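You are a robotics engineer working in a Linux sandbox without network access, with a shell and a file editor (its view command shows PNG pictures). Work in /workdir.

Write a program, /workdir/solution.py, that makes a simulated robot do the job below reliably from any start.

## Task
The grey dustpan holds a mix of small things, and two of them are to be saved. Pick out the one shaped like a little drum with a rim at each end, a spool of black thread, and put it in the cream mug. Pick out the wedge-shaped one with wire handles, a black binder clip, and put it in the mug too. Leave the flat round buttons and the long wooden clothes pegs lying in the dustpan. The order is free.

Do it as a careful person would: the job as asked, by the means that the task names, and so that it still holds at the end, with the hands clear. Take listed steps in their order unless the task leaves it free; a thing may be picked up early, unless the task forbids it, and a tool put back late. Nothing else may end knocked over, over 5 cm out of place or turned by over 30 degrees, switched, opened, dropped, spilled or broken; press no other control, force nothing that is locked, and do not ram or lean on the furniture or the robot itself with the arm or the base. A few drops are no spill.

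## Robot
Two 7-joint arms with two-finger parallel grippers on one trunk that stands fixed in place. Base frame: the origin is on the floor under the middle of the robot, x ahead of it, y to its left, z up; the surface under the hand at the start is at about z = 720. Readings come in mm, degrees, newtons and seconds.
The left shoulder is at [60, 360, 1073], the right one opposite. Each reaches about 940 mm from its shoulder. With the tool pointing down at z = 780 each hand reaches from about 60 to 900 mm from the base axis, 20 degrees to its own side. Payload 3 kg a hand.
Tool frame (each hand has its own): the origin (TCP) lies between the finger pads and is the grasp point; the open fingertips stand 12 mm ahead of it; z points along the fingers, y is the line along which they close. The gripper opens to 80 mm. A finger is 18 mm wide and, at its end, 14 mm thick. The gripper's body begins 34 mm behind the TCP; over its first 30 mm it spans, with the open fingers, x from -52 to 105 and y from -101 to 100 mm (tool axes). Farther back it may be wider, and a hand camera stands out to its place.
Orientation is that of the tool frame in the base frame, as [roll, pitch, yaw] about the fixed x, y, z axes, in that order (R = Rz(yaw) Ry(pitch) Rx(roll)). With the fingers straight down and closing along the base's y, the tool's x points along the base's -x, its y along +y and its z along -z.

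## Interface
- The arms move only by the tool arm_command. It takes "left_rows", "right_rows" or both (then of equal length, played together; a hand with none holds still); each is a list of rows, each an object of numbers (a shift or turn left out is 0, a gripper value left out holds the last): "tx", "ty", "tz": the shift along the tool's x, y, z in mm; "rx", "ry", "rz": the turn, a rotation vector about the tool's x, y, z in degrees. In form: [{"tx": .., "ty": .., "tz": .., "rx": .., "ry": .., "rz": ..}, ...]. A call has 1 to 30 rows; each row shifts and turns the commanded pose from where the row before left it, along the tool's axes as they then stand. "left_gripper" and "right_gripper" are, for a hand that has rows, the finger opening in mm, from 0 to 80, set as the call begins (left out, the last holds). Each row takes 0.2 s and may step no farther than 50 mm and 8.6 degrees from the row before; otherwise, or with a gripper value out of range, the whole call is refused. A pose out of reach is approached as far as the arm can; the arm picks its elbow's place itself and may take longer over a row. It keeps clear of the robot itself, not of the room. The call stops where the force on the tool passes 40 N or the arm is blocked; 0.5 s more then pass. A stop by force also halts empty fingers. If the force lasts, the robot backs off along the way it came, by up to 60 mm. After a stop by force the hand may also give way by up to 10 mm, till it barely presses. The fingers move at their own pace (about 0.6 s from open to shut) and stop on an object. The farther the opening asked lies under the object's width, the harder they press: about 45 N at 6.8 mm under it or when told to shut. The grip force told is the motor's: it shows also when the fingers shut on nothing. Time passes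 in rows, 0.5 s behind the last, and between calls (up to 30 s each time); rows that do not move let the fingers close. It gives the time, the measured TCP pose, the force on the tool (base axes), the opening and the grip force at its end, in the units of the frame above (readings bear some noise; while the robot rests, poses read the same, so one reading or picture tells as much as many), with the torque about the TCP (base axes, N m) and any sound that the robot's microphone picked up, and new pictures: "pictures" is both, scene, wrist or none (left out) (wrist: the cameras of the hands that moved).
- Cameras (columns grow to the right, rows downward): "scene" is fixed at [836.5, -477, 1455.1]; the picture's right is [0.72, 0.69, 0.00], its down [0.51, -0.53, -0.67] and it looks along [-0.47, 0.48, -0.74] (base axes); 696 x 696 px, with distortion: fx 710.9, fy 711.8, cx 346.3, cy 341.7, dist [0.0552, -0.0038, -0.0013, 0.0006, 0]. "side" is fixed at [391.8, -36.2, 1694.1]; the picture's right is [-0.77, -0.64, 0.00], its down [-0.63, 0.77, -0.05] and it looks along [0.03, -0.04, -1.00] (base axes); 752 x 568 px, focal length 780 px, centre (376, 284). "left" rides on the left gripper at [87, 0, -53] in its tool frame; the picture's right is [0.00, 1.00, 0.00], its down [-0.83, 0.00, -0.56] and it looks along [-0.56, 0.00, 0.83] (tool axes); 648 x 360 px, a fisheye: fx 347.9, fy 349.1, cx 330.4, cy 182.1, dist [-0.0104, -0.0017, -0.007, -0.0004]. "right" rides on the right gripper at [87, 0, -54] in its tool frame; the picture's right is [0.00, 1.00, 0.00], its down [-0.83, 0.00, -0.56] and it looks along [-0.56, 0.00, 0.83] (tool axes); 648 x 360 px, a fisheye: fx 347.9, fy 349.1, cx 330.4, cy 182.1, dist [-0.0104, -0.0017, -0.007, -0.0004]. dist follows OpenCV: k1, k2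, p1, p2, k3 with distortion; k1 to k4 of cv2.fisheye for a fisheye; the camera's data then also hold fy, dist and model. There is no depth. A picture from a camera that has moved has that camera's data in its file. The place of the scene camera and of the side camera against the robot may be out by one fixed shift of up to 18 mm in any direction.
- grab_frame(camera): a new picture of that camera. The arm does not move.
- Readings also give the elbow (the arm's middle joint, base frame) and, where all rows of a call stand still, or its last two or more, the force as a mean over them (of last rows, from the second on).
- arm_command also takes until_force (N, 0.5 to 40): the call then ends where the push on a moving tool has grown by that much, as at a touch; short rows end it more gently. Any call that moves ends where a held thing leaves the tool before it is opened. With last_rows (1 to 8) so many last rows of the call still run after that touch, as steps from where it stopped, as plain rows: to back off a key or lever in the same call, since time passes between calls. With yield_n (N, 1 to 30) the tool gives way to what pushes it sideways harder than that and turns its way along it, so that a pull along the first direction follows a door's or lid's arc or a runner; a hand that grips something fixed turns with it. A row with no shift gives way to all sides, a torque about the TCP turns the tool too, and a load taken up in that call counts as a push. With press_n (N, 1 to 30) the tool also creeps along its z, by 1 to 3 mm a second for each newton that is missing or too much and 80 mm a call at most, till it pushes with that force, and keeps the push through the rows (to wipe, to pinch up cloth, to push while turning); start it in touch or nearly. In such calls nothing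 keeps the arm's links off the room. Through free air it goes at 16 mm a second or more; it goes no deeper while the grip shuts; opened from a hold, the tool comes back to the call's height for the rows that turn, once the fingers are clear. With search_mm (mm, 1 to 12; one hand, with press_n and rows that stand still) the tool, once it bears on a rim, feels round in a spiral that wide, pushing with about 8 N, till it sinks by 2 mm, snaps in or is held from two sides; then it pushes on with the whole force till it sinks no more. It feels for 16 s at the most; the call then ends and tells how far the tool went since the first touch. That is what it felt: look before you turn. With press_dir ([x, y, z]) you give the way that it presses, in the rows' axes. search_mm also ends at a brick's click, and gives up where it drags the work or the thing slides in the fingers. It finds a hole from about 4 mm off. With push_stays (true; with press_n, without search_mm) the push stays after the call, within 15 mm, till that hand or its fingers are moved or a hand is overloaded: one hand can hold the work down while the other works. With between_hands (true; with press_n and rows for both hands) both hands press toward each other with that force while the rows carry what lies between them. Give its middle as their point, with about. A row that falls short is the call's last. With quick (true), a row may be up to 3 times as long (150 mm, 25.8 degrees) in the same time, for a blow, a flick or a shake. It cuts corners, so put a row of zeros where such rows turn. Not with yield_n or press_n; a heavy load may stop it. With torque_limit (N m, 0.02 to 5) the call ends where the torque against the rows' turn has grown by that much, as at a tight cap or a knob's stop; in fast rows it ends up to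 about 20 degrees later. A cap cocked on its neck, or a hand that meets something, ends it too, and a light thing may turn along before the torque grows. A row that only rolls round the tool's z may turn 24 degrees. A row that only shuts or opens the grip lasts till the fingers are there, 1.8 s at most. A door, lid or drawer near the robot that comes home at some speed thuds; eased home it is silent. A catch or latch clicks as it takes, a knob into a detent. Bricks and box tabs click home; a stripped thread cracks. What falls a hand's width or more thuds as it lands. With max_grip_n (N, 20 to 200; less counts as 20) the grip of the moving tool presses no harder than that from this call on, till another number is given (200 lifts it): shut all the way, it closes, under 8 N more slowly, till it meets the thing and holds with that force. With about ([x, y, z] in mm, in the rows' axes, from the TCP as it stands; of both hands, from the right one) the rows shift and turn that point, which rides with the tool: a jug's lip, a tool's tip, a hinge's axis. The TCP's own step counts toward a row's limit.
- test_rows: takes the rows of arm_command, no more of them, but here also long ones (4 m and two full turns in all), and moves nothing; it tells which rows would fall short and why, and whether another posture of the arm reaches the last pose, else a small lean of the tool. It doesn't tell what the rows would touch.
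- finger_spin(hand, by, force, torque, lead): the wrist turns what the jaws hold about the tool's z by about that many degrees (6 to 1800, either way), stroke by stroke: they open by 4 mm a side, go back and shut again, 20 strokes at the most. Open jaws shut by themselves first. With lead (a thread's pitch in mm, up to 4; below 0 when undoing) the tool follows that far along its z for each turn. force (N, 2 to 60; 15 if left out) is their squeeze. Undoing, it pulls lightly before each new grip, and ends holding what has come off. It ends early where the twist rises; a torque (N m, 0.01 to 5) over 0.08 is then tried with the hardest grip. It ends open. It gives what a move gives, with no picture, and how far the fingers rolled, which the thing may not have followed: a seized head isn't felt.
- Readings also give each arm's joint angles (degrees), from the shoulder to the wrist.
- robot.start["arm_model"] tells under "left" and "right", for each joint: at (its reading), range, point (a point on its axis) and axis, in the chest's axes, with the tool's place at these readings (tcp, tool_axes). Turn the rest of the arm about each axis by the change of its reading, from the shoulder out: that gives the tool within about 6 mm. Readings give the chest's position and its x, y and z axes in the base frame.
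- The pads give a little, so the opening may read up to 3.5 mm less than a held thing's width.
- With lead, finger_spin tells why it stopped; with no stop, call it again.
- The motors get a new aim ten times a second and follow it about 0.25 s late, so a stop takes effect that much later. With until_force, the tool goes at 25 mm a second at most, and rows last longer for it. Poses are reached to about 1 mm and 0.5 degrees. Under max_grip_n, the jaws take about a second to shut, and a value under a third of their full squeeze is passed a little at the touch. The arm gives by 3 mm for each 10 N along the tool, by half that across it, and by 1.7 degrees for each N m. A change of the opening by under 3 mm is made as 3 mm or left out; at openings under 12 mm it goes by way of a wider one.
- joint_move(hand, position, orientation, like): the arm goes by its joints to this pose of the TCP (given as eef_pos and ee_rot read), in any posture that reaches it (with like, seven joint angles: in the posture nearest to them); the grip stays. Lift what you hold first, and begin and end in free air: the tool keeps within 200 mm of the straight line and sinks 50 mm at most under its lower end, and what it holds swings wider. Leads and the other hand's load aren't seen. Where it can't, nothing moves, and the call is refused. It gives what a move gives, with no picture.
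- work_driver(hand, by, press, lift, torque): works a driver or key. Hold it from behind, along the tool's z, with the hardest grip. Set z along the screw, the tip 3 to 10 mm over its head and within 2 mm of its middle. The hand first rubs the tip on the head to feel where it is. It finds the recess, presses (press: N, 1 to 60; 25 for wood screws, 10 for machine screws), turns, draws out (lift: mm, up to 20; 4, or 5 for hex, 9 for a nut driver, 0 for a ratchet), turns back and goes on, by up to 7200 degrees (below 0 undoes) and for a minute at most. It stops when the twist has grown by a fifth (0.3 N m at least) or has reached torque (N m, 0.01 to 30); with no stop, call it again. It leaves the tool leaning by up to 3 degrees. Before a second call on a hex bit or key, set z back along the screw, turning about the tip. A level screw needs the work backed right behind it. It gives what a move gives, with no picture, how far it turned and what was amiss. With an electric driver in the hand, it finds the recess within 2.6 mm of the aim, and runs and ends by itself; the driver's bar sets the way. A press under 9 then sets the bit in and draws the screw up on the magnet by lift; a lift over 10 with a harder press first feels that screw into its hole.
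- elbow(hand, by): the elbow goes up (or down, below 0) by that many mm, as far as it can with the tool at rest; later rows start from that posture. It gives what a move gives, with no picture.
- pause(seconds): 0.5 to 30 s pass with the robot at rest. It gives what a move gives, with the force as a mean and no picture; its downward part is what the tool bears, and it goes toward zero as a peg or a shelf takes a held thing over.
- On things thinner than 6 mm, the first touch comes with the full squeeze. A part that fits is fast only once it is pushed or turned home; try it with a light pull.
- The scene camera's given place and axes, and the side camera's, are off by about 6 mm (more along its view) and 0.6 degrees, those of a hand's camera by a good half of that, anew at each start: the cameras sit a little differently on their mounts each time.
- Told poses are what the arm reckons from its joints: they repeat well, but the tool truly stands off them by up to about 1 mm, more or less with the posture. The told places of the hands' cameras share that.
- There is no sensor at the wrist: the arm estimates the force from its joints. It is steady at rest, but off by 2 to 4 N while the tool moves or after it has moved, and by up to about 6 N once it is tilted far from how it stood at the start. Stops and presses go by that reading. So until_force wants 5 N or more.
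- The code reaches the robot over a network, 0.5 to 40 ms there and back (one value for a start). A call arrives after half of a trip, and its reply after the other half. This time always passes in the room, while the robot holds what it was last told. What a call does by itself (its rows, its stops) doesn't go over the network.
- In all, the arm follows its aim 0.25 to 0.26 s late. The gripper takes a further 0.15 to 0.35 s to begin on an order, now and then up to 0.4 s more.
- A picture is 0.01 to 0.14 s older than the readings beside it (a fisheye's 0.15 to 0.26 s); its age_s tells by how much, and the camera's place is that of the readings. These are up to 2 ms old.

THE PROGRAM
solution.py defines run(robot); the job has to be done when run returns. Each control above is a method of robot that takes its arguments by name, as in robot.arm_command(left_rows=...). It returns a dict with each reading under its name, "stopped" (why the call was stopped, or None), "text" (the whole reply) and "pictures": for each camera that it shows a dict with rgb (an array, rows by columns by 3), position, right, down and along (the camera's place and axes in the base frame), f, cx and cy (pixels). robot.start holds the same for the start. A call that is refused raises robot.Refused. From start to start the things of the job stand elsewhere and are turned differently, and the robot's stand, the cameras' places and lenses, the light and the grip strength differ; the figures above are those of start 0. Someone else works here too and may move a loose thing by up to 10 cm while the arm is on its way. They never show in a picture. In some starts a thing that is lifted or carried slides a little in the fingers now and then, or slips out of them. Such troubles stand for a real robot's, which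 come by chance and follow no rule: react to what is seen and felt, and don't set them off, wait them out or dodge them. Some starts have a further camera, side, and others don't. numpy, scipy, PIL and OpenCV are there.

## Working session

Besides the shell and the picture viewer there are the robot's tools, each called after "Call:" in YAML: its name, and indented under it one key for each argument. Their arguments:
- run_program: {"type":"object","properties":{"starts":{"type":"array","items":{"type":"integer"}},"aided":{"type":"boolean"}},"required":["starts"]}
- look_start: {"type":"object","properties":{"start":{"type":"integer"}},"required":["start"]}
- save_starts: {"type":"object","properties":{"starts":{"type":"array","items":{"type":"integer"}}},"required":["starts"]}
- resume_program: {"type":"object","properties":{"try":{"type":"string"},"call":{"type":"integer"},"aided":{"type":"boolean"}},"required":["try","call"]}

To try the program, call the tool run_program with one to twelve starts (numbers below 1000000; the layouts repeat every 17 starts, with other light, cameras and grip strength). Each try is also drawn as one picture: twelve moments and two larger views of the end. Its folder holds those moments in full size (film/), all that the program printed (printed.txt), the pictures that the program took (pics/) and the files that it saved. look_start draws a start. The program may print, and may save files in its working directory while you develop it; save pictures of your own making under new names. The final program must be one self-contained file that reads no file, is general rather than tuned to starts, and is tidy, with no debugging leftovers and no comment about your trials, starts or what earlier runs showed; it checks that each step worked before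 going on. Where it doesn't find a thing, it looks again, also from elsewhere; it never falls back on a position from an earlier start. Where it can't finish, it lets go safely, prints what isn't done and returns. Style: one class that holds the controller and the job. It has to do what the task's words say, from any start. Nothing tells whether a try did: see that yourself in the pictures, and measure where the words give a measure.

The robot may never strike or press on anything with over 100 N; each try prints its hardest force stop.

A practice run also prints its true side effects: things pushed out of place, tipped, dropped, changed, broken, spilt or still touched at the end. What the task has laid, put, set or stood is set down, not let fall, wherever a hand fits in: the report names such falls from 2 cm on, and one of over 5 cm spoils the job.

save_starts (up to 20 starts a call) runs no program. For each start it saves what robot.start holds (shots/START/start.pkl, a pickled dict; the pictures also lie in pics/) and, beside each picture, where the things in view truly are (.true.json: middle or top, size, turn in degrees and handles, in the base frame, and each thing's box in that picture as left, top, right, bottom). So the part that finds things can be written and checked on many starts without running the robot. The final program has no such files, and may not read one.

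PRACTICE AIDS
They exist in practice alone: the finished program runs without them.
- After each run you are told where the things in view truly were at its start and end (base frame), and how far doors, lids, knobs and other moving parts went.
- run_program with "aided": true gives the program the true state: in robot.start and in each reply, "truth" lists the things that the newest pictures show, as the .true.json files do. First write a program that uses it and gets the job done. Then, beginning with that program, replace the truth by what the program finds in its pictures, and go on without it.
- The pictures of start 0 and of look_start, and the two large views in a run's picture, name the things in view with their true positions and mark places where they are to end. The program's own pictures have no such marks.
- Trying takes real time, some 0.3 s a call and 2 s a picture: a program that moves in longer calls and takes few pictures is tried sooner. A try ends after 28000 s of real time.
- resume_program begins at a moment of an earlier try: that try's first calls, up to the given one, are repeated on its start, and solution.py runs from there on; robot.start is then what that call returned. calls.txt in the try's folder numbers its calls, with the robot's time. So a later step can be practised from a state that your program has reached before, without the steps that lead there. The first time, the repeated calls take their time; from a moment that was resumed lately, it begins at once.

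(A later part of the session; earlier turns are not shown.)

```bash
cd /workdir; sed -n 420,760p solution.py
```

```text
            continue
        half = int(1.15 * min(np.abs(cast(points, view.eye, z) - foot[:2]).max(), 260) / pixel) + 3
        image, seen = features(view, grid(foot, (half + steps) * pixel, pixel), z, pixel, half * 3 // 2)
        image, spread = np.float32(image), 0
        for score, yaw in zip(scores, yaws):
            weights = drawing(shape, foot, yaw, view.eye, z, pixel, half)
            score += cv2.matchTemplate(image, weights, cv2.TM_CCORR)
            spread = spread + np.hypot(weights[..., 0], weights[..., 1])
        shown += cv2.matchTemplate(np.float32(seen), spread / spread.sum(), cv2.TM_CCORR)
    scores /= np.maximum(shown, share * len(views))
    tops = scores[:, 1:-1, 1:-1].max((1, 2))
    best = int(tops.argmax())
    top, offset = peak(scores[best])
    yaw = yaws[best]
    if 0 < best < len(yaws) - 1:
        yaw += (yaws[1] - yaws[0]) * peak_offset(*tops[best - 1:best + 2])
    return SimpleNamespace(shape=shape, foot=foot + [*(offset * pixel), 0], yaw=yaw, score=top,
                           shown=float(shown[steps, steps]))


def refine(views, thing, z, share=0.6):
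    """Fit a thing that stands on the level z more finely, in each view by itself, and average."""
    shape = thing.shape
    spacing = shape.yaws[1] - shape.yaws[0] if len(shape.yaws) > 1 else 0
    yaws = thing.yaw + 0.35 * spacing * np.arange(-2, 3) if spacing else shape.yaws
    fits = [match([view], shape, at_height(thing.foot, z), 3.5 * shape.pixel, yaws, 0.45 * shape.pixel, share)
            for view in views]
    weights = np.array([fit.shown for fit in fits]) + 1e-6
    foot, yaw, score = (np.average([vars(fit)[key] for fit in fits], 0, weights)
                        for key in ("foot", "yaw", "score"))
    return altered(thing, foot=foot, yaw=yaw, score=score * min(1, weights.sum() / (share * len(views))))


def scan(views, name, centre, half, pan):
    """The best fit of a thing, however it rests, in each tile of a square; the best first."""
    reach, fits = min(half, SEARCH_REACH[name]), []
    count = int(np.ceil(half / reach))
    for offset in product(reach * np.arange(1 - count, count, 2), repeat=2):
        middle = np.asarray(centre[:2]) + offset
        foot = at_height(middle, ground(pan, middle) if name in (SPOOL, CLIP) else TABLE_Z)
        fits += [match(views, shape, foot, reach, shape.yaws, shape.pixel) for shape in SHAPES[name]]
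    return sorted(fits, key=lambda fit: fit.shape.doubt - fit.score)


def screened(views, name, things):
    """The views without what would only mislead a search for the spool or the clip."""
    screens = [placed(things[other], things[other].shape.parts[0][0])
               for other in {CLIP: (MUG, SPOOL), SPOOL: (MUG,)}.get(name, ()) if other in things]
    lips = [placed(things[PAN], PAN_RAMP)] if name in (SPOOL, CLIP) and PAN in things else []
    if name == CLIP and PAN in things:
        screens += [placed(things[PAN], wall) for wall in pan_walls()]
    return [altered(view, screens=screens, lips=lips) for view in views]


def likenesses(views, name, centre, half, things, slack=0.0):
    """What looks like the thing in the views within half of the centre; the best first."""
    pan, small, clear = things.get(PAN), name in (SPOOL, CLIP), screened(views, name, things)
    fits = [refine(clear, fit, ground(pan, fit.foot) if small else TABLE_Z)
            for fit in scan(clear, name, centre, half, pan)[:8 if small else 1]]
    passed = []
    for fit in sorted(fits, key=lambda fit: fit.shape.doubt - fit.score):
        if fit.score - fit.shape.doubt < LEAST_SCORE[name] - slack:
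            return
        if all(distance(fit.foot, place) > 20 for place in passed):
            passed.append(fit.foot)
            if name != CLIP or not identify(views, SPOOL, fit.foot, 18, things, -0.06):
                yield fit


def identify(*search):
    """The best of the likenesses, or None."""
    return next(likenesses(*search), None)


def mug_content(view, mug):
    """How much area in the mug shows as the spool's wooden ends and as the clip's dark body."""
    cells, z = grid(mug.foot, 55, 1.0), TABLE_Z + MUG_FLOOR + 12
    bright, warmth, _, seen = sample(view, at_height(cells, z))
    at_rim = cast(at_height(cells, z).reshape(-1, 3), view.eye, TABLE_Z + MUG_HEIGHT).reshape(cells.shape)
    inside = seen & (np.linalg.norm(at_rim - mug.foot[:2], axis=-1) < MUG_INNER - 4)
    middle = inside & (np.linalg.norm(cells - mug.foot[:2], axis=-1) < MUG_INNER - 11)
    if not middle.any():
        return {SPOOL: 0, CLIP: 0}
    lit = bright > np.percentile(bright[middle], 70) - 0.9
    wood = inside & lit & (warmth > np.median(warmth[inside]) + 0.22)
    sunken = cv2.morphologyEx(bright * middle, cv2.MORPH_BLACKHAT, disc(21))
    return {SPOOL: int(cv2.morphologyEx(np.uint8(wood), cv2.MORPH_OPEN, np.ones((3, 3))).sum()),
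            CLIP: int((middle & (sunken > 0.2)).sum())}


# ---------------------------------------------------------------- height maps

def pan_heights(pan, xy):
    """The dustpan's height over the table at these places, where its tray lies and where its comb."""
    x, y = np.moveaxis((xy - pan.foot[:2]) @ turn(z=pan.yaw)[:2, :2], -1, 0)
    tray = (x > -111) & (x < 110) & (np.abs(y) < 124)
    floor = np.interp(x, [-111, -64, -62], [0, PAN_LIP, PAN_FLOOR])
    heights = np.select(
        [tray & (x > 103), tray & (np.abs(y) > 117), tray, (x >= 110) & (x < 237) & (np.abs(y) < 15)],
        [PAN_WALL, np.interp(x, [-111, 55], [0, PAN_WALL]), floor, np.interp(x, [110, 237], [54, 66])])
    return heights, tray, tray & (x > 94)


def ground(pan, place):
    """The level that a small thing stands on at this place."""
    height = float(pan_heights(pan, np.asarray(place)[:2])[0]) if pan else 0
    return TABLE_Z + (height if height <= PAN_LIP else PAN_FLOOR)


def clutter_votes(view, cells, tray, things):
    """Where the view shows something over the ground (1), bare ground (-9) or neither (0)."""
    z = TABLE_Z + 2
    bright, warmth, tint, seen = sample(view, at_height(cells, z))
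    other = warmth < 0.85
    if (tray & seen).any():
        coloured = np.hypot(warmth - np.median(warmth[tray & seen]),
                            2 * (tint - np.median(tint[tray & seen]))) > 0.2
        dark = cv2.morphologyEx(bright, cv2.MORPH_BLACKHAT, np.ones((15, 15))) > 0.45
        other = np.where(tray, coloured | dark, other)
    outlines = [cast(placed(thing, corners), view.eye, z)
                for thing in things for corners, _, _ in thing.shape.parts
                if thing.shape.name != PAN or corners[:, 2].max() > PAN_LIP]
    hidden = footprint(cells, outlines) | cv2.morphologyEx(np.uint8(tray), cv2.MORPH_GRADIENT, np.ones((2, 2)))
    return np.float32(np.where(other, 1, -9) * (seen & (cv2.dilate(hidden, np.ones((4, 4))) == 0)))


def height_map(views, centre, things, target):
    """How high everything but the target stands around the centre: known shapes, the rest carved out.

    The map's layers grow step by step from what must not be met to all that is better kept clear of.
    """
    cells = grid(centre, 240, MAP_STEP)
    firm, tray, comb = pan_heights(things[PAN], cells)
    levels = np.array([2, PEG_HEIGHT, 25, 40, 55, 70, 85])
    votes = np.zeros((len(levels), *tray.shape), np.float32)
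    for view in views:
        shown = clutter_votes(view, cells, tray, things.values())
        nadir = (view.eye[:2] - cells[0, 0]) / MAP_STEP
        for total, level in zip(votes, levels):
            scale = 1 - (level - levels[0]) / (view.eye[2] - TABLE_Z)
            total += cv2.warpAffine(shown, np.column_stack([scale * np.eye(2), (1 - scale) * nadir]),
                                    tray.shape, flags=cv2.INTER_NEAREST)
    filled = np.cumprod(votes >= np.where(levels > PEG_HEIGHT, 2, 1)[:, None, None], axis=0).sum(0)
    clutter = cv2.morphologyEx(np.float32(np.r_[0, levels[1:], MUG_HEIGHT][filled]), cv2.MORPH_OPEN,
                               np.ones((3, 3)))
    firm = np.maximum(firm, clutter * ~tray)
    for name, thing in things.items():
        if name not in (PAN, target):
            for corners, _, _ in thing.shape.parts:
                part = placed(thing, corners)
                firm = np.maximum(firm, footprint(cells, [part]) * (part[:, 2].max() - TABLE_Z))
    near_firm, loose = cv2.dilate(np.float32(firm), disc(3)), (clutter > 0) * (PAN_FLOOR + PEG_HEIGHT)
    everything = np.float32(np.max([firm, loose, comb * PAN_WALL], 0))
    layers = [firm, near_firm, np.maximum(near_firm, loose),
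              *(cv2.dilate(everything, disc(size)) for size in (3, 5, 7))]
    return SimpleNamespace(cells=cells, layers=TABLE_Z + np.array(layers))


def collisions(terrain, points):
    """How many of the points lie under each layer of the map."""
    index = np.rint((points[:, :2] - terrain.cells[0, 0]) / MAP_STEP).astype(int)
    u, v = np.clip(index, 0, len(terrain.cells) - 1).T
    return (terrain.layers[:, v, u] > points[:, 2]).sum(1)


def crowding(terrain, points):
    """A cost for how near the points come to anything; infinite where they would meet what is firm."""
    return [0, 1.5, 7, 16, 30, 40, np.inf][np.count_nonzero(collisions(terrain, points))]


# ---------------------------------------------------------------- plans

def repeats(plan, failed):
    """A cost for being like the plans that failed."""
    return REPEAT_COST * sum(abs((plan.yaw - other.yaw + 90) % 180 - 90) < 25
                             for other in failed if np.linalg.norm(plan.tcp - other.tcp) < 12)


def cheapest(plans):
    return min((plan for plan in plans if plan and plan.cost < np.inf), key=lambda plan: plan.cost, default=None)


def hand_poses(hand, thing, grips):
    """Each way for the hand to meet the thing as one of the grips asks; the handiest first."""
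    poses = []
    for (x, heights, yaws, width, slack, cost), pitch in product(grips, PITCHES):
        middle = placed(thing, np.array([x, 0, 0]))
        for yaw, spare in product(yaws, (7, 4) if width else (0,)):
            yaw, swing = wrist_yaw(hand, middle, thing.yaw + yaw)
            if not reaches(hand, middle + [0, 0, 12 + heights[0]], yaw, pitch):
                continue
            axes, opening = tool_down(yaw, pitch), width + 2 * spare
            offsets = np.vstack([hand_points(opening), finger_points(width)]) @ axes.T
            tips = (finger_points(0) @ axes.T)[:, 2].min()
            awkward = 0.15 * abs(pitch) + 0.005 * (swing + abs(yaw - heading(hand, middle))) + 7 - spare
            for aside, height in product({0, slack, -slack}, heights):
                poses.append(SimpleNamespace(
                    hand=hand, tcp=middle + turn(z=yaw) @ [aside, 0, height - tips], yaw=yaw, pitch=pitch,
                    width=width, opening=opening, offsets=offsets, shift=None,
                    cost=cost + awkward + 0.4 * abs(aside) + 0.6 * (height - heights[0])))
    return sorted(poses, key=lambda pose: pose.cost)


def best_pose(poses, terrain, failed, shifts):
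    """Of poses in the order of their cost, the one that costs least with what it risks at these shifts."""
    best = None
    for pose in poses:
        if best and pose.cost >= best.cost:
            break
        risk = max(crowding(terrain, pose.tcp + shift + pose.offsets) for shift in shifts)
        if risk < np.inf and all(reaches(pose.hand, pose.tcp + shift, pose.yaw, pose.pitch) for shift in shifts):
            best = cheapest([best, altered(pose, cost=pose.cost + risk + repeats(pose, failed))])
    return best


def choose_plan(hand, thing, terrain, failed, strayed):
    """The best grasp for the hand, or a drag that slides a hemmed-in thing to a better one, or None.

    The dustpan may come along with a drag, so none goes far the way that it has already strayed.
    """
    grasps = hand_poses(hand, thing, thing.shape.grips)
    best = best_pose(grasps, terrain, failed, [0])
    if best and best.cost < DRAG_COST:
        return best
    touches = [touch for touch in hand_poses(hand, thing, thing.shape.ledges)
               if best_pose([touch], terrain, [], [0])]
    body = placed(thing, thing.shape.points) + [0, 0, 5]
    for length, way in product((15, 25, 35), range(0, 360, 20)):
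        path = np.linspace(0, length, 8)[:, None] * turn(z=thing.yaw + way)[:, 0]
        met = np.max([collisions(terrain, body + shift) for shift in path], 0) > collisions(terrain, body)
        rolled = thing.shape.rolls * abs(length * np.sin(np.radians(way)))
        if met[0] or rolled > 25 or np.linalg.norm(strayed + path[-1]) > PAN_PLAY:
            continue
        touch = best_pose(touches, terrain, failed, path[[0, 2, 5, 7]])
        cost = DRAG_COST + touch.cost + 0.05 * length + 30 * met[2] if touch else np.inf
        if cost < (best.cost if best else np.inf):
            grasp = best_pose(grasps, terrain, [], path[-1:])
            cost += grasp.cost if grasp else 60 + 0.1 * collisions(terrain, path[-1] + thing.foot + BERTH)[0]
            best = cheapest([best, altered(touch, shift=path[-1], cost=cost)])
    return best


def choose_release(held, mug):
    """The lowest pose with the held thing in the middle of the mug's mouth, or None if out of reach."""
    other = "left" if held.hand == "right" else "right"
    rim = mug.foot + [0, 0, MUG_HEIGHT]
    nearest = stretch(held.hand, rim) <= stretch(other, rim)
    yaw = heading(held.hand, rim)
    for pitch in (0, 8, 16, 24, 32) if nearest else (0, 8, 16):
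        axes = tool_down(yaw, pitch)
        body = held.points @ axes.T
        middle = 0.8 * np.array(cv2.minEnclosingCircle(np.float32(body[:, :2]))[0]) + 0.2 * body[:, :2].mean(0)
        points = np.vstack([body, hand_points(held.width + 5) @ axes.T]) - [*middle, 0]
        over_rim = np.hypot(*points[:, :2].T) > MUG_INNER - 2
        tcp = rim + [*-middle, max(0, 3 - points[over_rim, 2].min())]
        if reaches(held.hand, tcp, yaw, pitch):
            return SimpleNamespace(tcp=tcp, yaw=yaw, pitch=pitch)
    return None


def free_spot(terrain, near):
    """A place near the given one that both hands reach, with room for a thing and a hand; or None."""
    heights = terrain.layers[2] - TABLE_Z
    room = np.minimum(*(cv2.distanceTransform(np.uint8(heights < limit), cv2.DIST_L2, 3) * MAP_STEP / wanted
                        for limit, wanted in ((PAN_FLOOR + 1, 70), (40, 140))))
    spots = [(min(room[v, u], 1) - 0.0005 * distance(terrain.cells[v, u], near), *terrain.cells[v, u])
             for v, u in product(range(45, len(room) - 45, 5), repeat=2)
             if room[v, u] > 0.6
             and all(stretch(hand, at_height(terrain.cells[v, u], TABLE_Z)) < ARM_REACH - 30 for hand in SIDE)]
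    return np.array(max(spots)[1:]) if spots else None


# ---------------------------------------------------------------- the job

class Job:
    """Drives the robot and does the job. A step that doesn't work out raises RuntimeError."""

    def __init__(self, robot):
        self.robot, self.state = robot, robot.start
        self.mounts = {}        # each hand camera's place in its tool frame
        self.things = {}        # what stands on the table or in the dustpan, by name
        self.held = None        # the grasp that holds a thing
        self.last_place = None  # where the thing being worked on was last seen or let go
        self.failed = []        # grasps that didn't work
        self.doubted = None     # where a thing last failed to show from right above it
        self.pan_home = None    # where the dustpan was first found
        self.slack = 0.0        # how far a likeness may fall short of the usual score
        self.content = {SPOOL: 0, CLIP: 0}  # what showed in the mug when a thing was last seen in it

    def run(self):
        """Do the job, leave the hands empty and clear, and say how it went."""
        undone = [CLIP, SPOOL]
        try:
            self.survey()
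            for slack, name in product(SLACKS, (CLIP, SPOOL)):
                self.slack = slack
                if name in undone and self.save(name):
                    undone.remove(name)
                self.free_hands()
        except (RuntimeError, self.robot.Refused) as why:
            print(f"Stopping: {why}.")
            self.free_hands()
        for hand in SIDE:
            with suppress(RuntimeError, self.robot.Refused):
                self.park(hand)
        for name in undone:
            print(f"Not done: the {name} has not been seen in the mug.")
        if not undone:
            print("The spool and the binder clip are in the mug.")

    def save(self, name):
        """Get one thing into the mug, starting over from what is seen after each setback."""
        self.last_place, self.failed = self.things[PAN].foot, []
        for _ in range(ATTEMPTS):
            try:
                if not self.held:
                    if distance(self.last_place, self.things[MUG].foot) < 150 and self.in_mug(name):
                        return True
                    thing, views = self.locate(name)
                    if not thing:
                        return self.in_mug(name)
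                    if not self.pick(thing, views):
                        print(f"The {name} is hard to get at.")
                        self.things[name] = thing
                        return False
                if self.held:
                    self.deliver()
            except RuntimeError as why:
                print(f"Trying again: {why}.")
        return False

    # ------------------------------------------------------------ picking and placing

    def hands_for(self, thing):
        """Both hands, led by the one that is better placed to take the thing to the mug."""
        mouth = self.things[MUG].foot + [0, 0, MUG_HEIGHT]
        return sorted(SIDE, key=lambda hand: (stretch(hand, thing.foot) > ARM_REACH + 20,
                                              max(stretch(hand, thing.foot), stretch(hand, mouth))))

    def pick(self, thing, views):
        """Take the thing, or slide it free if it is hemmed in; tell whether either was tried.
```

```bash
cd /workdir; sed -n 760,1080p solution.py
```

```text
        """Take the thing, or slide it free if it is hemmed in; tell whether either was tried.

        In the first round, a clip that is hard to get at beside the spool waits until that is gone.
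        """
        name, hands = thing.shape.name, self.hands_for(thing)
        self.last_place = thing.foot
        terrain = height_map(views, thing.foot, {**self.things, name: thing}, name)
        strayed = self.things[PAN].foot - self.pan_home
        plans = [choose_plan(hand, thing, terrain, self.failed, strayed) for hand in hands]
        may_wait = not self.slack and SPOOL in self.things and distance(self.things[SPOOL].foot, thing.foot) < 70
        plans = [plan for plan in plans if plan and (plan.cost < EASY_COST or not may_wait)]
        if plans:
            plan = min(plans, key=lambda plan: plan.cost + 6 * hands.index(plan.hand))
            (self.grasp if plan.shift is None else self.drag)(plan, thing)
        return bool(plans)

    def approach(self, plan, thing):
        """Come down to just over a planned pose; tell by how much the thing shows off its place there."""
        self.travel(plan.hand, at_height(plan.tcp, CARRY_Z), plan.yaw, plan.pitch, plan.opening)
        if self.lower(plan.hand, plan.tcp + [0, 0, 45], plan.yaw, plan.pitch) > 4:
            self.failed.append(plan)
            raise RuntimeError(f"something is in the way to the {thing.shape.name}")
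        seen = self.recheck(self.look(plan.hand), thing)
        if not seen:
            raise RuntimeError(f"the {thing.shape.name} seems to have moved")
        return seen.foot - thing.foot

    def grasp(self, grasp, thing):
        """Close on the thing, check by the opening that it is between the pads, and lift it."""
        hand, name = grasp.hand, thing.shape.name
        tcp = grasp.tcp + self.approach(grasp, thing) / 2
        if self.lower(hand, tcp, grasp.yaw, grasp.pitch) > 6:
            self.failed.append(grasp)
            raise RuntimeError(f"the fingers met something beside the {name}")
        self.command(hand, [{}] * 8, 0, max_grip_n=GRIP_FORCE)
        if not (SPOOL_CORE if name == SPOOL else grasp.width) - 5 < self.gap(hand) < grasp.width + 5:
            self.failed.append(grasp)
            self.command(hand, [{}] * 6, grasp.opening)
            raise RuntimeError(f"the fingers missed the {name}")
        axes = tool_down(grasp.yaw, grasp.pitch)
        self.held = altered(grasp, name=name, foot=(thing.foot - grasp.tcp) @ axes,
                            points=(placed(thing, thing.shape.points) - grasp.tcp) @ axes)
        self.rise(hand)

    def drag(self, drag, thing):
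        """Press lightly on the thing and slide it, in short strokes, until the fingers come off it."""
        hand = drag.hand
        tcp = drag.tcp + self.approach(drag, thing) / 2
        self.failed.append(drag)
        free = self.move(hand, tcp - [0, 0, 5], step=4, until_force=5)
        start, axes = self.pose(hand)
        if free or start[2] > tcp[2] + 11:
            raise RuntimeError(f"the top of the {thing.shape.name} wasn't felt")
        for share in np.linspace(0, 1, int(np.linalg.norm(drag.shift) / 21) + 2)[1:]:
            self.move(hand, at_height(start + share * drag.shift, self.pose(hand)[0][2]), step=4,
                      press_n=DRAG_FORCE, press_dir=[float(part) for part in -axes[2]])
            if self.pose(hand)[0][2] < start[2] - 4.5:
                break
        self.rise(hand)

    def deliver(self):
        """Let the held thing go in the mug's mouth, or set it down for the other hand."""
        hand, name = self.held.hand, self.held.name
        release = choose_release(self.held, self.things[MUG])
        if not release:
            self.set_down()
            return
        self.travel(hand, at_height(release.tcp, CARRY_Z), release.yaw, release.pitch)
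        tcp = release.tcp + self.follow_mug(self.look(hand))
        short = self.lower(hand, tcp, release.yaw, release.pitch)
        if np.linalg.norm(self.follow_mug(self.look(hand))) > 4 or short > 25:
            raise RuntimeError(f"the {name} isn't in the mug's mouth")
        self.let_go()

    def set_down(self):
        """Put the held thing on a free spot that both hands reach."""
        held = self.held
        middle = np.array([500.0, 0.0])
        spot = free_spot(height_map(self.overview(held.hand, middle), middle, self.things, None), middle)
        if spot is None:
            raise RuntimeError(f"there is no free spot for the {held.name}")
        yaw = heading(held.hand, spot)
        tcp = at_height(spot, ground(self.things[PAN], spot)) - tool_down(yaw, held.pitch) @ held.foot
        self.travel(held.hand, at_height(tcp, CARRY_Z), yaw, held.pitch)
        if self.lower(held.hand, tcp, yaw, held.pitch) > 25:
            raise RuntimeError(f"something is under the {held.name}")
        self.let_go()

    def let_go(self):
        """Open just enough to free the held thing, and rise."""
        hand, width = self.held.hand, self.held.width
        self.held, self.last_place = None, self.pose(hand)[0]
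        gap = self.gap(hand)
        for wider in (5, 12):
            self.command(hand, [{}] * 7, max(gap + 2, width) + wider)
            if self.gap(hand) > gap + 4:
                break
        self.rise(hand)

    def free_hands(self):
        """Set down what is still held: on a free spot, or else gently on whatever is under it."""
        for put in (self.set_down, self.put_below):
            try:
                if self.held:
                    put()
            except (RuntimeError, self.robot.Refused) as why:
                print(f"While letting go: {why}.")

    def put_below(self):
        """Lower the held thing until it touches, and let it go there."""
        self.lower(self.held.hand, at_height(self.pose(self.held.hand)[0], TABLE_Z))
        self.let_go()

    # ------------------------------------------------------------ finding

    def survey(self):
        """Find the dustpan and the mug, and with them what shows of the spool and the clip."""
        for spot in SEARCH_SPOTS:
            views = self.inspect(spot)
            for name in (PAN, MUG, SPOOL, CLIP):
                if name not in self.things and (thing := identify(views, name, spot, VIEW_HALF, self.things)):
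                    self.things[name] = thing
            if PAN in self.things and MUG in self.things:
                self.pan_home = self.things[PAN].foot
                return
        raise RuntimeError("the dustpan or the mug is nowhere to be seen")

    def inspect(self, spot):
        """Take an overview of a spot, and follow the known things that have moved there."""
        views = self.overview(self.hand_for(spot), spot)
        for name, known in list(self.things.items()):
            if distance(known.foot, spot) < VIEW_HALF:
                self.things[name] = identify(views, name, known.foot, 110, self.things) or known
        return views

    def search(self, name, near, slack=0.0):
        """Whatever looks like the thing from afar: first near a place, then all over the table."""
        for spot in [near, *sorted(SEARCH_SPOTS, key=lambda spot: distance(spot, near))]:
            yield from likenesses(self.inspect(spot), name, spot, VIEW_HALF, self.things, slack)

    def locate(self, name):
        """The thing with close views of it, or (None, None). Each likeness is checked from close by."""
        known, checked = [self.things.pop(name)] if name in self.things else [], []
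        for guess in chain(known, self.search(name, self.last_place, 0.04 + 2 * self.slack)):
            futile = sum(distance(plan.tcp, guess.foot) < 35 for plan in self.failed) >= FAILURES_AT_A_PLACE
            if futile or sum(distance(place, guess.foot) < 15 for place in checked) >= 2:
                continue
            checked.append(guess.foot)
            views = self.close_views(self.hands_for(guess)[0], guess.foot)
            if thing := identify(views, name, guess.foot, 25, self.things, self.slack):
                return thing, views
        return None, None

    def recheck(self, view, thing):
        """The thing, fitted anew, if the view shows it still at its place; else None.

        One that failed to show before and was then found at the same place again is taken to be there.
        """
        seen = refine(screened([view], thing.shape.name, self.things), thing, thing.foot[2], share=0.3)
        if seen.score > STILL_THERE[thing.shape.name]:
            return seen
        doubted, self.doubted = self.doubted, thing.foot
        return thing if doubted is not None and distance(doubted, thing.foot) < 5 else None

    def follow_mug(self, view):
        """Check that the mug still stands where it was; tell by how little it shows off that place."""
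        known = self.things[MUG]
        seen = self.recheck(view, known)
        if seen:
            self.things[MUG] = seen
            return seen.foot - known.foot
        seen = identify([view], MUG, known.foot, 110, self.things) or next(self.search(MUG, known.foot), None)
        if not seen:
            raise RuntimeError("the mug is nowhere to be seen")
        self.things[MUG] = seen
        raise RuntimeError("the mug has moved")

    def in_mug(self, name):
        """Look down into the mug, from a second side if need be, for the thing.

        Black thread passes for the clip, so a thing that wasn't let go in the mug's mouth
        must add to what showed there before.
        """
        for swings in ((0, -45, -90, 45, 90), (-90, -135, 90, 45)):
            mouth = self.things[MUG].foot + [0, 0, MUG_HEIGHT]
            hand = self.hand_for(mouth)
            self.aim(hand, mouth, 175, swings, (-33, -28, -22, -15, -8, 0))
            view = self.look(hand)
            self.follow_mug(view)
            content = mug_content(view, self.things[MUG])
            before = 0 if np.linalg.norm(self.last_place - mouth) < 45 else self.content[name]
            if content[name] > before + LEAST_AREA:
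                self.content = content
                return True
        return False

    def hand_for(self, spot):
        """The hand to look with: the one that carries something, or else the nearer one."""
        return self.held.hand if self.held else min(SIDE, key=lambda hand: distance(shoulder(hand), spot))

    def look(self, hand):
        """A new view from the hand's camera, whose mount is found from the first one that allows it."""
        picture = self.robot.grab_frame(camera=hand)["pictures"][hand]
        load = self.held.points if self.held else None
        view = make_view(picture, *self.pose(hand), self.gap(hand), load)
        if self.mounts.get(hand) is None and view.gap > 45:
            self.mounts[hand] = camera_mount(view)
        if self.mounts.get(hand) is not None:
            view.eye = view.tcp + view.tool @ self.mounts[hand]
        return view

    def aim(self, hand, target, away, swings, pitches):
        """Aim the hand's camera at the target, in the first of these attitudes that is in reach."""
        for pitch, swing in product(pitches, swings):
            yaw = heading(hand, target) + swing * SIDE[hand]
            tcp = target - tool_down(yaw, pitch) @ (CAMERA_PLACE + away * CAMERA_AIM)
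            if reaches(hand, tcp, yaw, pitch):
                break
        self.travel(hand, drawn_in(hand, tcp, yaw, pitch), yaw, pitch)

    def overview(self, hand, spot):
        """Two slanting views of the table around the spot."""
        views = []
        for swing in (45, -45):
            self.aim(hand, at_height(spot, TABLE_Z), 340, [swing], (-14, -7, 0))
            views.append(self.look(hand))
        return views

    def close_views(self, hand, spot):
        """Three views of the spot from around it, with the hand upright above it."""
        views = []
        for swing in (-80, 0, 80):
            yaw = heading(hand, spot) + swing * SIDE[hand]
            self.travel(hand, drawn_in(hand, at_height(spot, CARRY_Z), yaw), yaw)
            views.append(self.look(hand))
        return views

    # ------------------------------------------------------------ moving

    def pose(self, hand):
        return np.array(self.state[f"{hand}_eef_pos"], float), turn(*self.state[f"{hand}_ee_rot"])

    def gap(self, hand):
        return self.state[f"{hand}_finger_gap"]

    def command(self, hand, rows, opening=None, **options):
        """Play rows on one arm, and notice when a held thing is lost."""
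        if opening is not None:
            options[f"{hand}_gripper"] = float(opening)
        self.state = self.robot.arm_command(**{f"{hand}_rows": rows}, **options)
        stopped = self.state["stopped"]
        if self.held and stopped:
            self.state = self.robot.pause(seconds=1)
        if self.held and self.gap(self.held.hand) < 4:
            held, self.held = self.held, None
            self.last_place = self.pose(held.hand)[0]
            raise RuntimeError(f"the {held.name} slipped out of the fingers")
        return not stopped

    def move(self, hand, tcp, yaw=None, pitch=0.0, step=40.0, **options):
        """Go straight to a pose, or to a place without turning; tell whether the way was free."""
        place, axes = self.pose(hand)
        first = attitude(hand, place, axes)
        last = first if yaw is None else np.array([wrist_yaw(hand, tcp, yaw)[0], pitch, 0.0])
        count = int(max(np.linalg.norm(tcp - place) / step, np.abs(last - first).sum() / 8)) + 1
        shift, rows = (tcp - place) / count, []
        for angles in np.linspace(first, last, count + 1)[1:]:
            twist = Rotation.from_matrix(axes.T @ tool_down(*angles)).as_rotvec(degrees=True)
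            rows.append(dict(zip(ROW_KEYS, map(float, [*(shift @ axes), *twist]))))
            axes = tool_down(*angles)
        rows += [{}] * 3
        return all(self.command(hand, rows[start:start + 30], **options) for start in range(0, len(rows), 30))

    def lower(self, hand, tcp, yaw=None, pitch=0.0):
        """Come down gently and ease off at a touch; tell how far short the touch came."""
        free = self.move(hand, tcp, yaw, pitch, step=5, until_force=TOUCH_FORCE)
        reached = self.pose(hand)[0]
        if not free:
            self.move(hand, reached + [0, 0, 2])
        return np.linalg.norm(reached - tcp)

    def rise(self, hand):
        tcp = self.pose(hand)[0]
        if tcp[2] < CARRY_Z - 3:
            self.move(hand, at_height(tcp, CARRY_Z), step=20)

    def park(self, hand):
        place = PARK * [1, SIDE[hand], 1]
        if np.linalg.norm(self.pose(hand)[0] - place) > 20:
            self.rise(hand)
            self.move(hand, place, 0.0)

    def unwind(self, hand):
        """Give an arm its first posture back if its shoulder joints have crept toward their stops."""
        joints = f"{hand}_joint angles"
        if max(abs(self.state[joints][0]), abs(self.state[joints][2])) > SHOULDER_SWING:
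            self.park(hand)
            with suppress(self.robot.Refused):
                self.state = self.robot.joint_move(hand=hand, position=self.state[f"{hand}_eef_pos"],
                                                   orientation=self.state[f"{hand}_ee_rot"],
                                                   like=self.robot.start[joints])

    def travel(self, hand, tcp, yaw, pitch=0.0, opening=80):
        """Go to a pose by a way above everything, with the other hand out of the way.

        Where leaning takes the hand out of reach on the way, it turns upright and leans after that.
        """
        self.park("left" if hand == "right" else "right")
        self.rise(hand)
        if not self.held:
            self.unwind(hand)
        for lean in (pitch, 0.0, pitch):
            if not self.move(hand, tcp, yaw, lean, step=30 if self.held else 45,
                             opening=None if self.held else opening):
                raise RuntimeError(f"the {hand} arm was stopped on its way")
            if np.allclose(self.pose(hand)[1], tool_down(yaw, pitch), atol=0.1):
                return


def run(robot):
    Job(robot).run()
```

```bash
cd /workdir/dev; OMP_NUM_THREADS=1 timeout 550 python3 -u smoke.py 80 2>&1 | tail -15; cat inmug.py
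```

```text
The spool and the binder clip are in the mug.
import sys,numpy as np
# lines: start  mugx mugy mugyaw  spool xyz  clip xyz
for l in sys.stdin:
    s,mx,my,a,*r=map(float,l.split()); c=np.array([mx,my])-19*np.array([np.cos(np.radians(a)),np.sin(np.radians(a))])
    d=[np.hypot(*(np.array(r[k:k+2])-c)) for k in(0,3)]
    print(int(s),'spool %.0f mm off axis z %d | clip %.0f mm z %d'%(d[0],r[2],d[1],r[5]),'IN' if max(d)<30 and max(r[2],r[5])<790 and min(r[2],r[5])>726 else 'CHECK')
```

Call:
run_program:
  starts: [5100,5101,5102,5103,5104,5105,5106,5107,5108,5109,5110,5111]

```text
start 5100: the program ran to its end; ended at 334 s after 117 calls; force stops 0; side effects: none; picture: runs/023_start5100/film.png
truly, at the start (base frame, mm): thread spool middle [540.0, 60.0, 745.0], turned 90.0 degrees; mug middle [543.0, -269.0, 767.0], turned -12.0 degrees; binder clip middle [600.0, 140.0, 732.0], turned 90.0 degrees; clothes peg middle [530.0, 181.0, 729.0], turned 90.0 degrees; button middle [530.0, 130.0, 726.0], turned 90.0 degrees; dustpan middle [608.0, 100.0, 752.0], turned -180.0 degrees; button middle [600.0, 80.0, 725.0], turned 90.0 degrees; clothes peg middle [610.0, 20.0, 728.0], turned 90.0 degrees; button middle [520.0, 10.0, 726.0], turned 90.0 degrees; tape dispenser middle [340.0, -100.0, 756.0], turned 82.0 degrees; marker pen middle [350.0, -290.0, 729.0], turned 102.0 degrees
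truly, at the end (base frame, mm): thread spool middle [508.0, -271.0, 754.0], turned 1.0 degrees; mug middle [542.0, -269.0, 767.0], turned -12.0 degrees; binder clip middle [520.0, -268.0, 735.0], turned 98.0 degrees; marker pen middle [350.0, -290.0, 729.0], turned 102.0 degrees; clothes peg middle [530.0, 181.0, 729.0], turned 90.0 degrees
truly, parts that move: M pouch zip slider slides from 191 (shut) to 0 (open) mm: 0 at the start, 0 to 0 on the way, 0 at the end; M pouch zip pull turns from 0 (shut) to 175 (open) degrees: -0 at the start, -0 to -0 on the way, -0 at the end
Trying again: the binder clip seems to have moved.
Trying again: the fingers met something beside the binder clip.
Trying again: the fingers met something beside the binder clip.
The spool and the binder clip are in the mug.

start 5101: the program ran to its end; ended at 136 s after 53 calls; force stops 0; side effects: none; picture: runs/023_start5101/film.png
truly, at the start (base frame, mm): thread spool middle [590.0, 60.0, 745.0], turned 90.0 degrees; mug middle [613.0, -165.0, 767.0], turned -150.0 degrees; binder clip middle [650.0, 140.0, 732.0], turned 90.0 degrees; clothes peg middle [580.0, 181.0, 729.0], turned 90.0 degrees; button middle [580.0, 130.0, 726.0], turned 90.0 degrees; dustpan middle [658.0, 100.0, 752.0], turned 180.0 degrees; marker pen middle [400.0, -290.0, 729.0], turned 102.0 degrees; button middle [650.0, 80.0, 725.0], turned 90.0 degrees; tape dispenser middle [390.0, -100.0, 756.0], turned 82.0 degrees; clothes peg middle [660.0, 20.0, 728.0], turned 90.0 degrees; button middle [570.0, 10.0, 726.0], turned 90.0 degrees
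truly, at the end (base frame, mm): thread spool middle [640.0, -154.0, 747.0], turned 36.0 degrees; mug middle [613.0, -165.0, 767.0], turned -150.0 degrees; binder clip middle [624.0, -156.0, 735.0], turned 48.0 degrees; marker pen middle [400.0, -290.0, 729.0], turned 102.0 degrees
truly, parts that move: M pouch zip pull turns from 0 (shut) to 175 (open) degrees: -0 at the start, -0 to -0 on the way, -0 at the end; M pouch zip slider slides from 191 (shut) to 0 (open) mm: 0 at the start, 0 to 0 on the way, 0 at the end; L pouch zip pull turns from 0 (shut) to 175 (open) degrees: -0 at the start, -0 to -0 on the way, -0 at the end; L pouch zip slider slides from 191 (shut) to 0 (open) mm: 0 at the start, 0 to 0 on the way, 0 at the end
The spool and the binder clip are in the mug.

start 5102: the program ran to its end; ended at 228 s after 84 calls; force stops 0; side effects: none; picture: runs/023_start5102/film.png
truly, at the start (base frame, mm): thread spool middle [540.0, 60.0, 745.0], turned 90.0 degrees; mug middle [542.0, -227.0, 767.0], turned 65.0 degrees; binder clip middle [600.0, 140.0, 732.0], turned 90.0 degrees; clothes peg middle [530.0, 181.0, 729.0], turned 90.0 degrees; dustpan middle [608.0, 100.0, 752.0], turned -180.0 degrees; button middle [530.0, 130.0, 726.0], turned 90.0 degrees; tape dispenser middle [340.0, -100.0, 756.0], turned 82.0 degrees; button middle [600.0, 80.0, 725.0], turned 90.0 degrees; marker pen middle [350.0, -290.0, 729.0], turned 102.0 degrees; clothes peg middle [610.0, 20.0, 728.0], turned 90.0 degrees; button middle [520.0, 10.0, 726.0], turned 90.0 degrees
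truly, at the end (base frame, mm): thread spool middle [522.0, -232.0, 754.0], turned 65.0 degrees; mug middle [542.0, -226.0, 767.0], turned 65.0 degrees; binder clip middle [535.0, -243.0, 735.0], turned 42.0 degrees; marker pen middle [350.0, -290.0, 729.0], turned 102.0 degrees; clothes peg middle [530.0, 181.0, 729.0], turned 90.0 degrees
truly, parts that move: M pouch zip pull turns from 0 (shut) to 175 (open) degrees: -0 at the start, -0 to -0 on the way, -0 at the end; M pouch zip slider slides from 191 (shut) to 0 (open) mm: 0 at the start, 0 to 0 on the way, 0 at the end
Trying again: the binder clip seems to have moved.
The spool and the binder clip are in the mug.

start 5103: the program ran to its end; ended at 248 s after 92 calls; force stops 0; side effects: none; picture: runs/023_start5103/film.png
truly, at the start (base frame, mm): thread spool middle [590.0, 110.0, 745.0], turned 90.0 degrees; mug middle [690.0, -229.0, 767.0], turned -143.0 degrees; binder clip middle [650.0, 190.0, 732.0], turned 90.0 degrees; marker pen middle [400.0, -240.0, 729.0], turned 102.0 degrees; clothes peg middle [580.0, 231.0, 729.0], turned 90.0 degrees; tape dispenser middle [390.0, -50.0, 756.0], turned 82.0 degrees; button middle [580.0, 180.0, 726.0], turned 90.0 degrees; dustpan middle [658.0, 150.0, 752.0], turned -180.0 degrees; button middle [650.0, 130.0, 725.0], turned 90.0 degrees
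truly, at the end (base frame, mm): thread spool middle [694.0, -221.0, 754.0], turned 57.0 degrees; mug middle [690.0, -229.0, 767.0], turned -143.0 degrees; binder clip middle [707.0, -217.0, 735.0], turned 102.0 degrees; marker pen middle [400.0, -240.0, 729.0], turned 102.0 degrees; clothes peg middle [580.0, 231.0, 729.0], turned 90.0 degrees
truly, parts that move: M pouch zip pull turns from 0 (shut) to 175 (open) degrees: -0 at the start, -0 to -0 on the way, -0 at the end; M pouch zip slider slides from 191 (shut) to 0 (open) mm: 0 at the start, 0 to 0 on the way, 0 at the end; L pouch zip pull turns from 0 (shut) to 175 (open) degrees: -0 at the start, -0 to -0 on the way, -0 at the end; L pouch zip slider slides from 191 (shut) to 0 (open) mm: 0 at the start, 0 to 0 on the way, 0 at the end
Trying again: the binder clip seems to have moved.
The spool and the binder clip are in the mug.

start 5104: the program ran to its end; ended at 128 s after 51 calls; force stops 0; side effects: none; picture: runs/023_start5104/film.png
truly, at the start (base frame, mm): thread spool middle [540.0, 110.0, 745.0], turned 90.0 degrees; mug middle [750.0, -96.0, 767.0], turned 87.0 degrees; binder clip middle [600.0, 190.0, 732.0], turned 90.0 degrees; clothes peg middle [530.0, 231.0, 729.0], turned 90.0 degrees; marker pen middle [350.0, -240.0, 729.0], turned 102.0 degrees; button middle [530.0, 180.0, 726.0], turned 90.0 degrees; dustpan middle [608.0, 150.0, 752.0], turned 180.0 degrees; clothes peg middle [610.0, 70.0, 728.0], turned 90.0 degrees; button middle [520.0, 60.0, 726.0], turned 90.0 degrees; tape dispenser middle [340.0, -50.0, 756.0], turned 82.0 degrees; button middle [600.0, 130.0, 725.0], turned 90.0 degrees
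truly, at the end (base frame, mm): thread spool middle [758.0, -110.0, 750.0], turned 105.0 degrees; mug middle [750.0, -96.0, 767.0], turned 87.0 degrees; binder clip middle [749.0, -112.0, 735.0], turned 112.0 degrees; marker pen middle [350.0, -240.0, 729.0], turned 102.0 degrees; clothes peg middle [530.0, 231.0, 729.0], turned 90.0 degrees; button middle [530.0, 180.0, 726.0], turned 90.0 degrees
truly, parts that move: L pouch zip pull turns from 0 (shut) to 175 (open) degrees: -0 at the start, -0 to -0 on the way, -0 at the end; M pouch zip pull turns from 0 (shut) to 175 (open) degrees: -0 at the start, -0 to -0 on the way, -0 at the end; M pouch zip slider slides from 191 (shut) to 0 (open) mm: 0 at the start, 0 to 0 on the way, 0 at the end; L pouch zip slider slides from 191 (shut) to 0 (open) mm: 0 at the start, 0 to 0 on the way, 0 at the end
The spool and the binder clip are in the mug.

start 5105: the program ran to its end; ended at 135 s after 53 calls; force stops 0; side effects: none; picture: runs/023_start5105/film.png
truly, at the start (base frame, mm): thread spool middle [590.0, 60.0, 745.0], turned 90.0 degrees; mug middle [554.0, -230.0, 767.0], turned 141.0 degrees; binder clip middle [650.0, 140.0, 732.0], turned 90.0 degrees; clothes peg middle [580.0, 181.0, 729.0], turned 90.0 degrees; button middle [580.0, 130.0, 726.0], turned 90.0 degrees; tape dispenser middle [390.0, -100.0, 756.0], turned 82.0 degrees; dustpan middle [658.0, 100.0, 752.0], turned 180.0 degrees; marker pen middle [400.0, -290.0, 729.0], turned 102.0 degrees; button middle [650.0, 80.0, 725.0], turned 90.0 degrees; button middle [570.0, 10.0, 726.0], turned 90.0 degrees; clothes peg middle [660.0, 20.0, 728.0], turned 90.0 degrees
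truly, at the end (base frame, mm): thread spool middle [559.0, -236.0, 743.0], turned -35.0 degrees; mug middle [554.0, -230.0, 767.0], turned 141.0 degrees; binder clip middle [570.0, -242.0, 735.0], turned 26.0 degrees; marker pen middle [400.0, -290.0, 729.0], turned 102.0 degrees
truly, parts that move: M pouch zip pull turns from 0 (shut) to 175 (open) degrees: -0 at the start, -0 to -0 on the way, -0 at the end; M pouch zip slider slides from 191 (shut) to 0 (open) mm: 0 at the start, 0 to 0 on the way, 0 at the end
The spool and the binder clip are in the mug.

start 5106: the program ran to its end; ended at 166 s after 67 calls; force stops 0; side effects: none; picture: runs/023_start5106/film.png
truly, at the start (base frame, mm): thread spool middle [540.0, 60.0, 745.0], turned 90.0 degrees; mug middle [600.0, -212.0, 767.0], turned 5.0 degrees; binder clip middle [600.0, 140.0, 732.0], turned 90.0 degrees; clothes peg middle [530.0, 181.0, 729.0], turned 90.0 degrees; marker pen middle [350.0, -290.0, 729.0], turned 102.0 degrees; button middle [530.0, 130.0, 726.0], turned 90.0 degrees; dustpan middle [608.0, 100.0, 752.0], turned 180.0 degrees
truly, at the end (base frame, mm): thread spool middle [578.0, -224.0, 750.0], turned 77.0 degrees; mug middle [599.0, -213.0, 767.0], turned 5.0 degrees; binder clip middle [582.0, -216.0, 735.0], turned 105.0 degrees; marker pen middle [350.0, -290.0, 729.0], turned 102.0 degrees; clothes peg middle [530.0, 181.0, 729.0], turned 90.0 degrees
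truly, parts that move: M pouch zip slider slides from 191 (shut) to 0 (open) mm: 0 at the start, 0 to 0 on the way, 0 at the end; M pouch zip pull turns from 0 (shut) to 175 (open) degrees: -0 at the start, -0 to -0 on the way, -0 at the end; L pouch zip pull turns from 0 (shut) to 175 (open) degrees: -0 at the start, -0 to -0 on the way, -0 at the end; L pouch zip slider slides from 191 (shut) to 0 (open) mm: 0 at the start, 0 to 0 on the way, 0 at the end
Trying again: the spool seems to have moved.
The spool and the binder clip are in the mug.

start 5107: the program ran to its end; ended at 241 s after 90 calls; force stops 0; side effects: none; picture: runs/023_start5107/film.png
truly, at the start (base frame, mm): thread spool middle [590.0, 110.0, 745.0], turned 90.0 degrees; mug middle [606.0, -232.0, 767.0], turned -60.0 degrees; binder clip middle [650.0, 190.0, 732.0], turned 90.0 degrees; clothes peg middle [580.0, 231.0, 729.0], turned 90.0 degrees; dustpan middle [658.0, 150.0, 752.0], turned 180.0 degrees; button middle [580.0, 180.0, 726.0], turned 90.0 degrees; button middle [650.0, 130.0, 725.0], turned 90.0 degrees; clothes peg middle [660.0, 70.0, 728.0], turned 90.0 degrees; button middle [570.0, 60.0, 726.0], turned 90.0 degrees; marker pen middle [400.0, -240.0, 729.0], turned 102.0 degrees; tape dispenser middle [390.0, -50.0, 756.0], turned 82.0 degrees
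truly, at the end (base frame, mm): thread spool middle [607.0, -225.0, 741.0], turned -45.0 degrees; mug middle [606.0, -232.0, 767.0], turned -60.0 degrees; binder clip middle [596.0, -214.0, 735.0], turned -139.0 degrees; marker pen middle [400.0, -240.0, 729.0], turned 102.0 degrees; clothes peg middle [580.0, 231.0, 729.0], turned 90.0 degrees
truly, parts that move: M pouch zip pull turns from 0 (shut) to 175 (open) degrees: -0 at the start, -0 to -0 on the way, -0 at the end; M pouch zip slider slides from 191 (shut) to 0 (open) mm: 0 at the start, 0 to 0 on the way, 0 at the end; L pouch zip pull turns from 0 (shut) to 175 (open) degrees: -0 at the start, -0 to -0 on the way, -0 at the end; L pouch zip slider slides from 191 (shut) to 0 (open) mm: 0 at the start, 0 to 0 on the way, 0 at the end
Trying again: the binder clip slipped out of the fingers.
Trying again: the binder clip slipped out of the fingers.
The spool and the binder clip are in the mug.

start 5108: the program ran to its end; ended at 127 s after 51 calls; force stops 0; side effects: none; picture: runs/023_start5108/film.png
truly, at the start (base frame, mm): thread spool middle [540.0, 60.0, 745.0], turned 90.0 degrees; mug middle [612.0, -240.0, 767.0], turned -1.0 degrees; binder clip middle [600.0, 140.0, 732.0], turned 90.0 degrees; clothes peg middle [530.0, 181.0, 729.0], turned 90.0 degrees; button middle [530.0, 130.0, 726.0], turned 90.0 degrees; dustpan middle [608.0, 100.0, 752.0], turned -180.0 degrees; button middle [600.0, 80.0, 725.0], turned 90.0 degrees; marker pen middle [350.0, -290.0, 729.0], turned 102.0 degrees; button middle [520.0, 10.0, 726.0], turned 90.0 degrees; clothes peg middle [610.0, 20.0, 728.0], turned 90.0 degrees
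truly, at the end (base frame, mm): thread spool middle [583.0, -248.0, 741.0], turned -144.0 degrees; mug middle [612.0, -240.0, 767.0], turned -1.0 degrees; binder clip middle [595.0, -238.0, 735.0], turned 108.0 degrees; marker pen middle [350.0, -290.0, 729.0], turned 102.0 degrees; clothes peg middle [530.0, 181.0, 729.0], turned 90.0 degrees
truly, parts that move: M pouch zip pull turns from 0 (shut) to 175 (open) degrees: -0 at the start, -0 to -0 on the way, -0 at the end; M pouch zip slider slides from 191 (shut) to 0 (open) mm: 0 at the start, 0 to 0 on the way, 0 at the end; L pouch zip pull turns from 0 (shut) to 175 (open) degrees: -0 at the start, -0 to -0 on the way, -0 at the end; L pouch zip slider slides from 191 (shut) to 0 (open) mm: 0 at the start, 0 to 0 on the way, 0 at the end
The spool and the binder clip are in the mug.

start 5109: the program ran to its end; ended at 127 s after 51 calls; force stops 0; side effects: none; picture: runs/023_start5109/film.png
truly, at the start (base frame, mm): thread spool middle [590.0, 60.0, 745.0], turned 90.0 degrees; mug middle [653.0, -279.0, 767.0], turned 35.0 degrees; binder clip middle [650.0, 140.0, 732.0], turned 90.0 degrees; tape dispenser middle [390.0, -100.0, 756.0], turned 82.0 degrees; marker pen middle [400.0, -290.0, 729.0], turned 102.0 degrees; clothes peg middle [580.0, 181.0, 729.0], turned 90.0 degrees; button middle [580.0, 130.0, 726.0], turned 90.0 degrees; button middle [570.0, 10.0, 726.0], turned 90.0 degrees; dustpan middle [658.0, 100.0, 752.0], turned 180.0 degrees; button middle [650.0, 80.0, 725.0], turned 90.0 degrees; clothes peg middle [660.0, 20.0, 728.0], turned 90.0 degrees
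truly, at the end (base frame, mm): thread spool middle [626.0, -300.0, 754.0], turned 47.0 degrees; mug middle [652.0, -279.0, 767.0], turned 35.0 degrees; binder clip middle [641.0, -288.0, 735.0], turned 95.0 degrees; marker pen middle [400.0, -290.0, 729.0], turned 102.0 degrees
truly, parts that move: M pouch zip pull turns from 0 (shut) to 175 (open) degrees: -0 at the start, -0 to -0 on the way, -0 at the end; M pouch zip slider slides from 191 (shut) to 0 (open) mm: 0 at the start, 0 to 0 on the way, 0 at the end; L pouch zip pull turns from 0 (shut) to 175 (open) degrees: -0 at the start, -0 to -0 on the way, -0 at the end; L pouch zip slider slides from 191 (shut) to 0 (open) mm: 0 at the start, 0 to 0 on the way, 0 at the end
The spool and the binder clip are in the mug.

start 5110: the program ran to its end; ended at 214 s after 80 calls; force stops 0; side effects: none; picture: runs/023_start5110/film.png
truly, at the start (base frame, mm): thread spool middle [590.0, 110.0, 745.0], turned 90.0 degrees; mug middle [628.0, -225.0, 767.0], turned 143.0 degrees; binder clip middle [650.0, 190.0, 732.0], turned 90.0 degrees; clothes peg middle [580.0, 231.0, 729.0], turned 90.0 degrees; button middle [580.0, 180.0, 726.0], turned 90.0 degrees; dustpan middle [658.0, 150.0, 752.0], turned 180.0 degrees; button middle [570.0, 60.0, 726.0], turned 90.0 degrees; button middle [650.0, 130.0, 725.0], turned 90.0 degrees; clothes peg middle [660.0, 70.0, 728.0], turned 90.0 degrees; tape dispenser middle [390.0, -50.0, 756.0], turned 82.0 degrees
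truly, at the end (base frame, mm): thread spool middle [649.0, -230.0, 750.0], turned 30.0 degrees; mug middle [628.0, -225.0, 767.0], turned 144.0 degrees; binder clip middle [646.0, -236.0, 735.0], turned -78.0 degrees; marker pen middle [400.0, -240.0, 729.0], turned 102.0 degrees; clothes peg middle [580.0, 231.0, 729.0], turned 90.0 degrees
truly, parts that move: M pouch zip pull turns from 0 (shut) to 175 (open) degrees: -0 at the start, -0 to -0 on the way, -0 at the end; M pouch zip slider slides from 191 (shut) to 0 (open) mm: 0 at the start, 0 to 0 on the way, 0 at the end; L pouch zip pull turns from 0 (shut) to 175 (open) degrees: -0 at the start, -0 to -0 on the way, -0 at the end; L pouch zip slider slides from 191 (shut) to 0 (open) mm: 0 at the start, 0 to 0 on the way, 0 at the end
The spool and the binder clip are in the mug.

start 5111: the program ran to its end; ended at 231 s after 84 calls; force stops 0; side effects: none; picture: runs/023_start5111/film.png
truly, at the start (base frame, mm): thread spool middle [590.0, 60.0, 745.0], turned 90.0 degrees; mug middle [629.0, -104.0, 767.0], turned -99.0 degrees; binder clip middle [650.0, 140.0, 732.0], turned 90.0 degrees; tape dispenser middle [390.0, -100.0, 756.0], turned 82.0 degrees; marker pen middle [400.0, -290.0, 729.0], turned 102.0 degrees; clothes peg middle [580.0, 181.0, 729.0], turned 90.0 degrees; button middle [580.0, 130.0, 726.0], turned 90.0 degrees; button middle [570.0, 10.0, 726.0], turned 90.0 degrees; dustpan middle [658.0, 100.0, 752.0], turned -180.0 degrees
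truly, at the end (base frame, mm): thread spool middle [621.0, -82.0, 741.0], turned -21.0 degrees; mug middle [629.0, -104.0, 767.0], turned -99.0 degrees; binder clip middle [632.0, -86.0, 735.0], turned 62.0 degrees; marker pen middle [400.0, -290.0, 729.0], turned 102.0 degrees
truly, parts that move: M pouch zip pull turns from 0 (shut) to 175 (open) degrees: -0 at the start, -0 to -0 on the way, -0 at the end; M pouch zip slider slides from 191 (shut) to 0 (open) mm: 0 at the start, 0 to 0 on the way, 0 at the end
Trying again: the binder clip seems to have moved.
The spool and the binder clip are in the mug.
```

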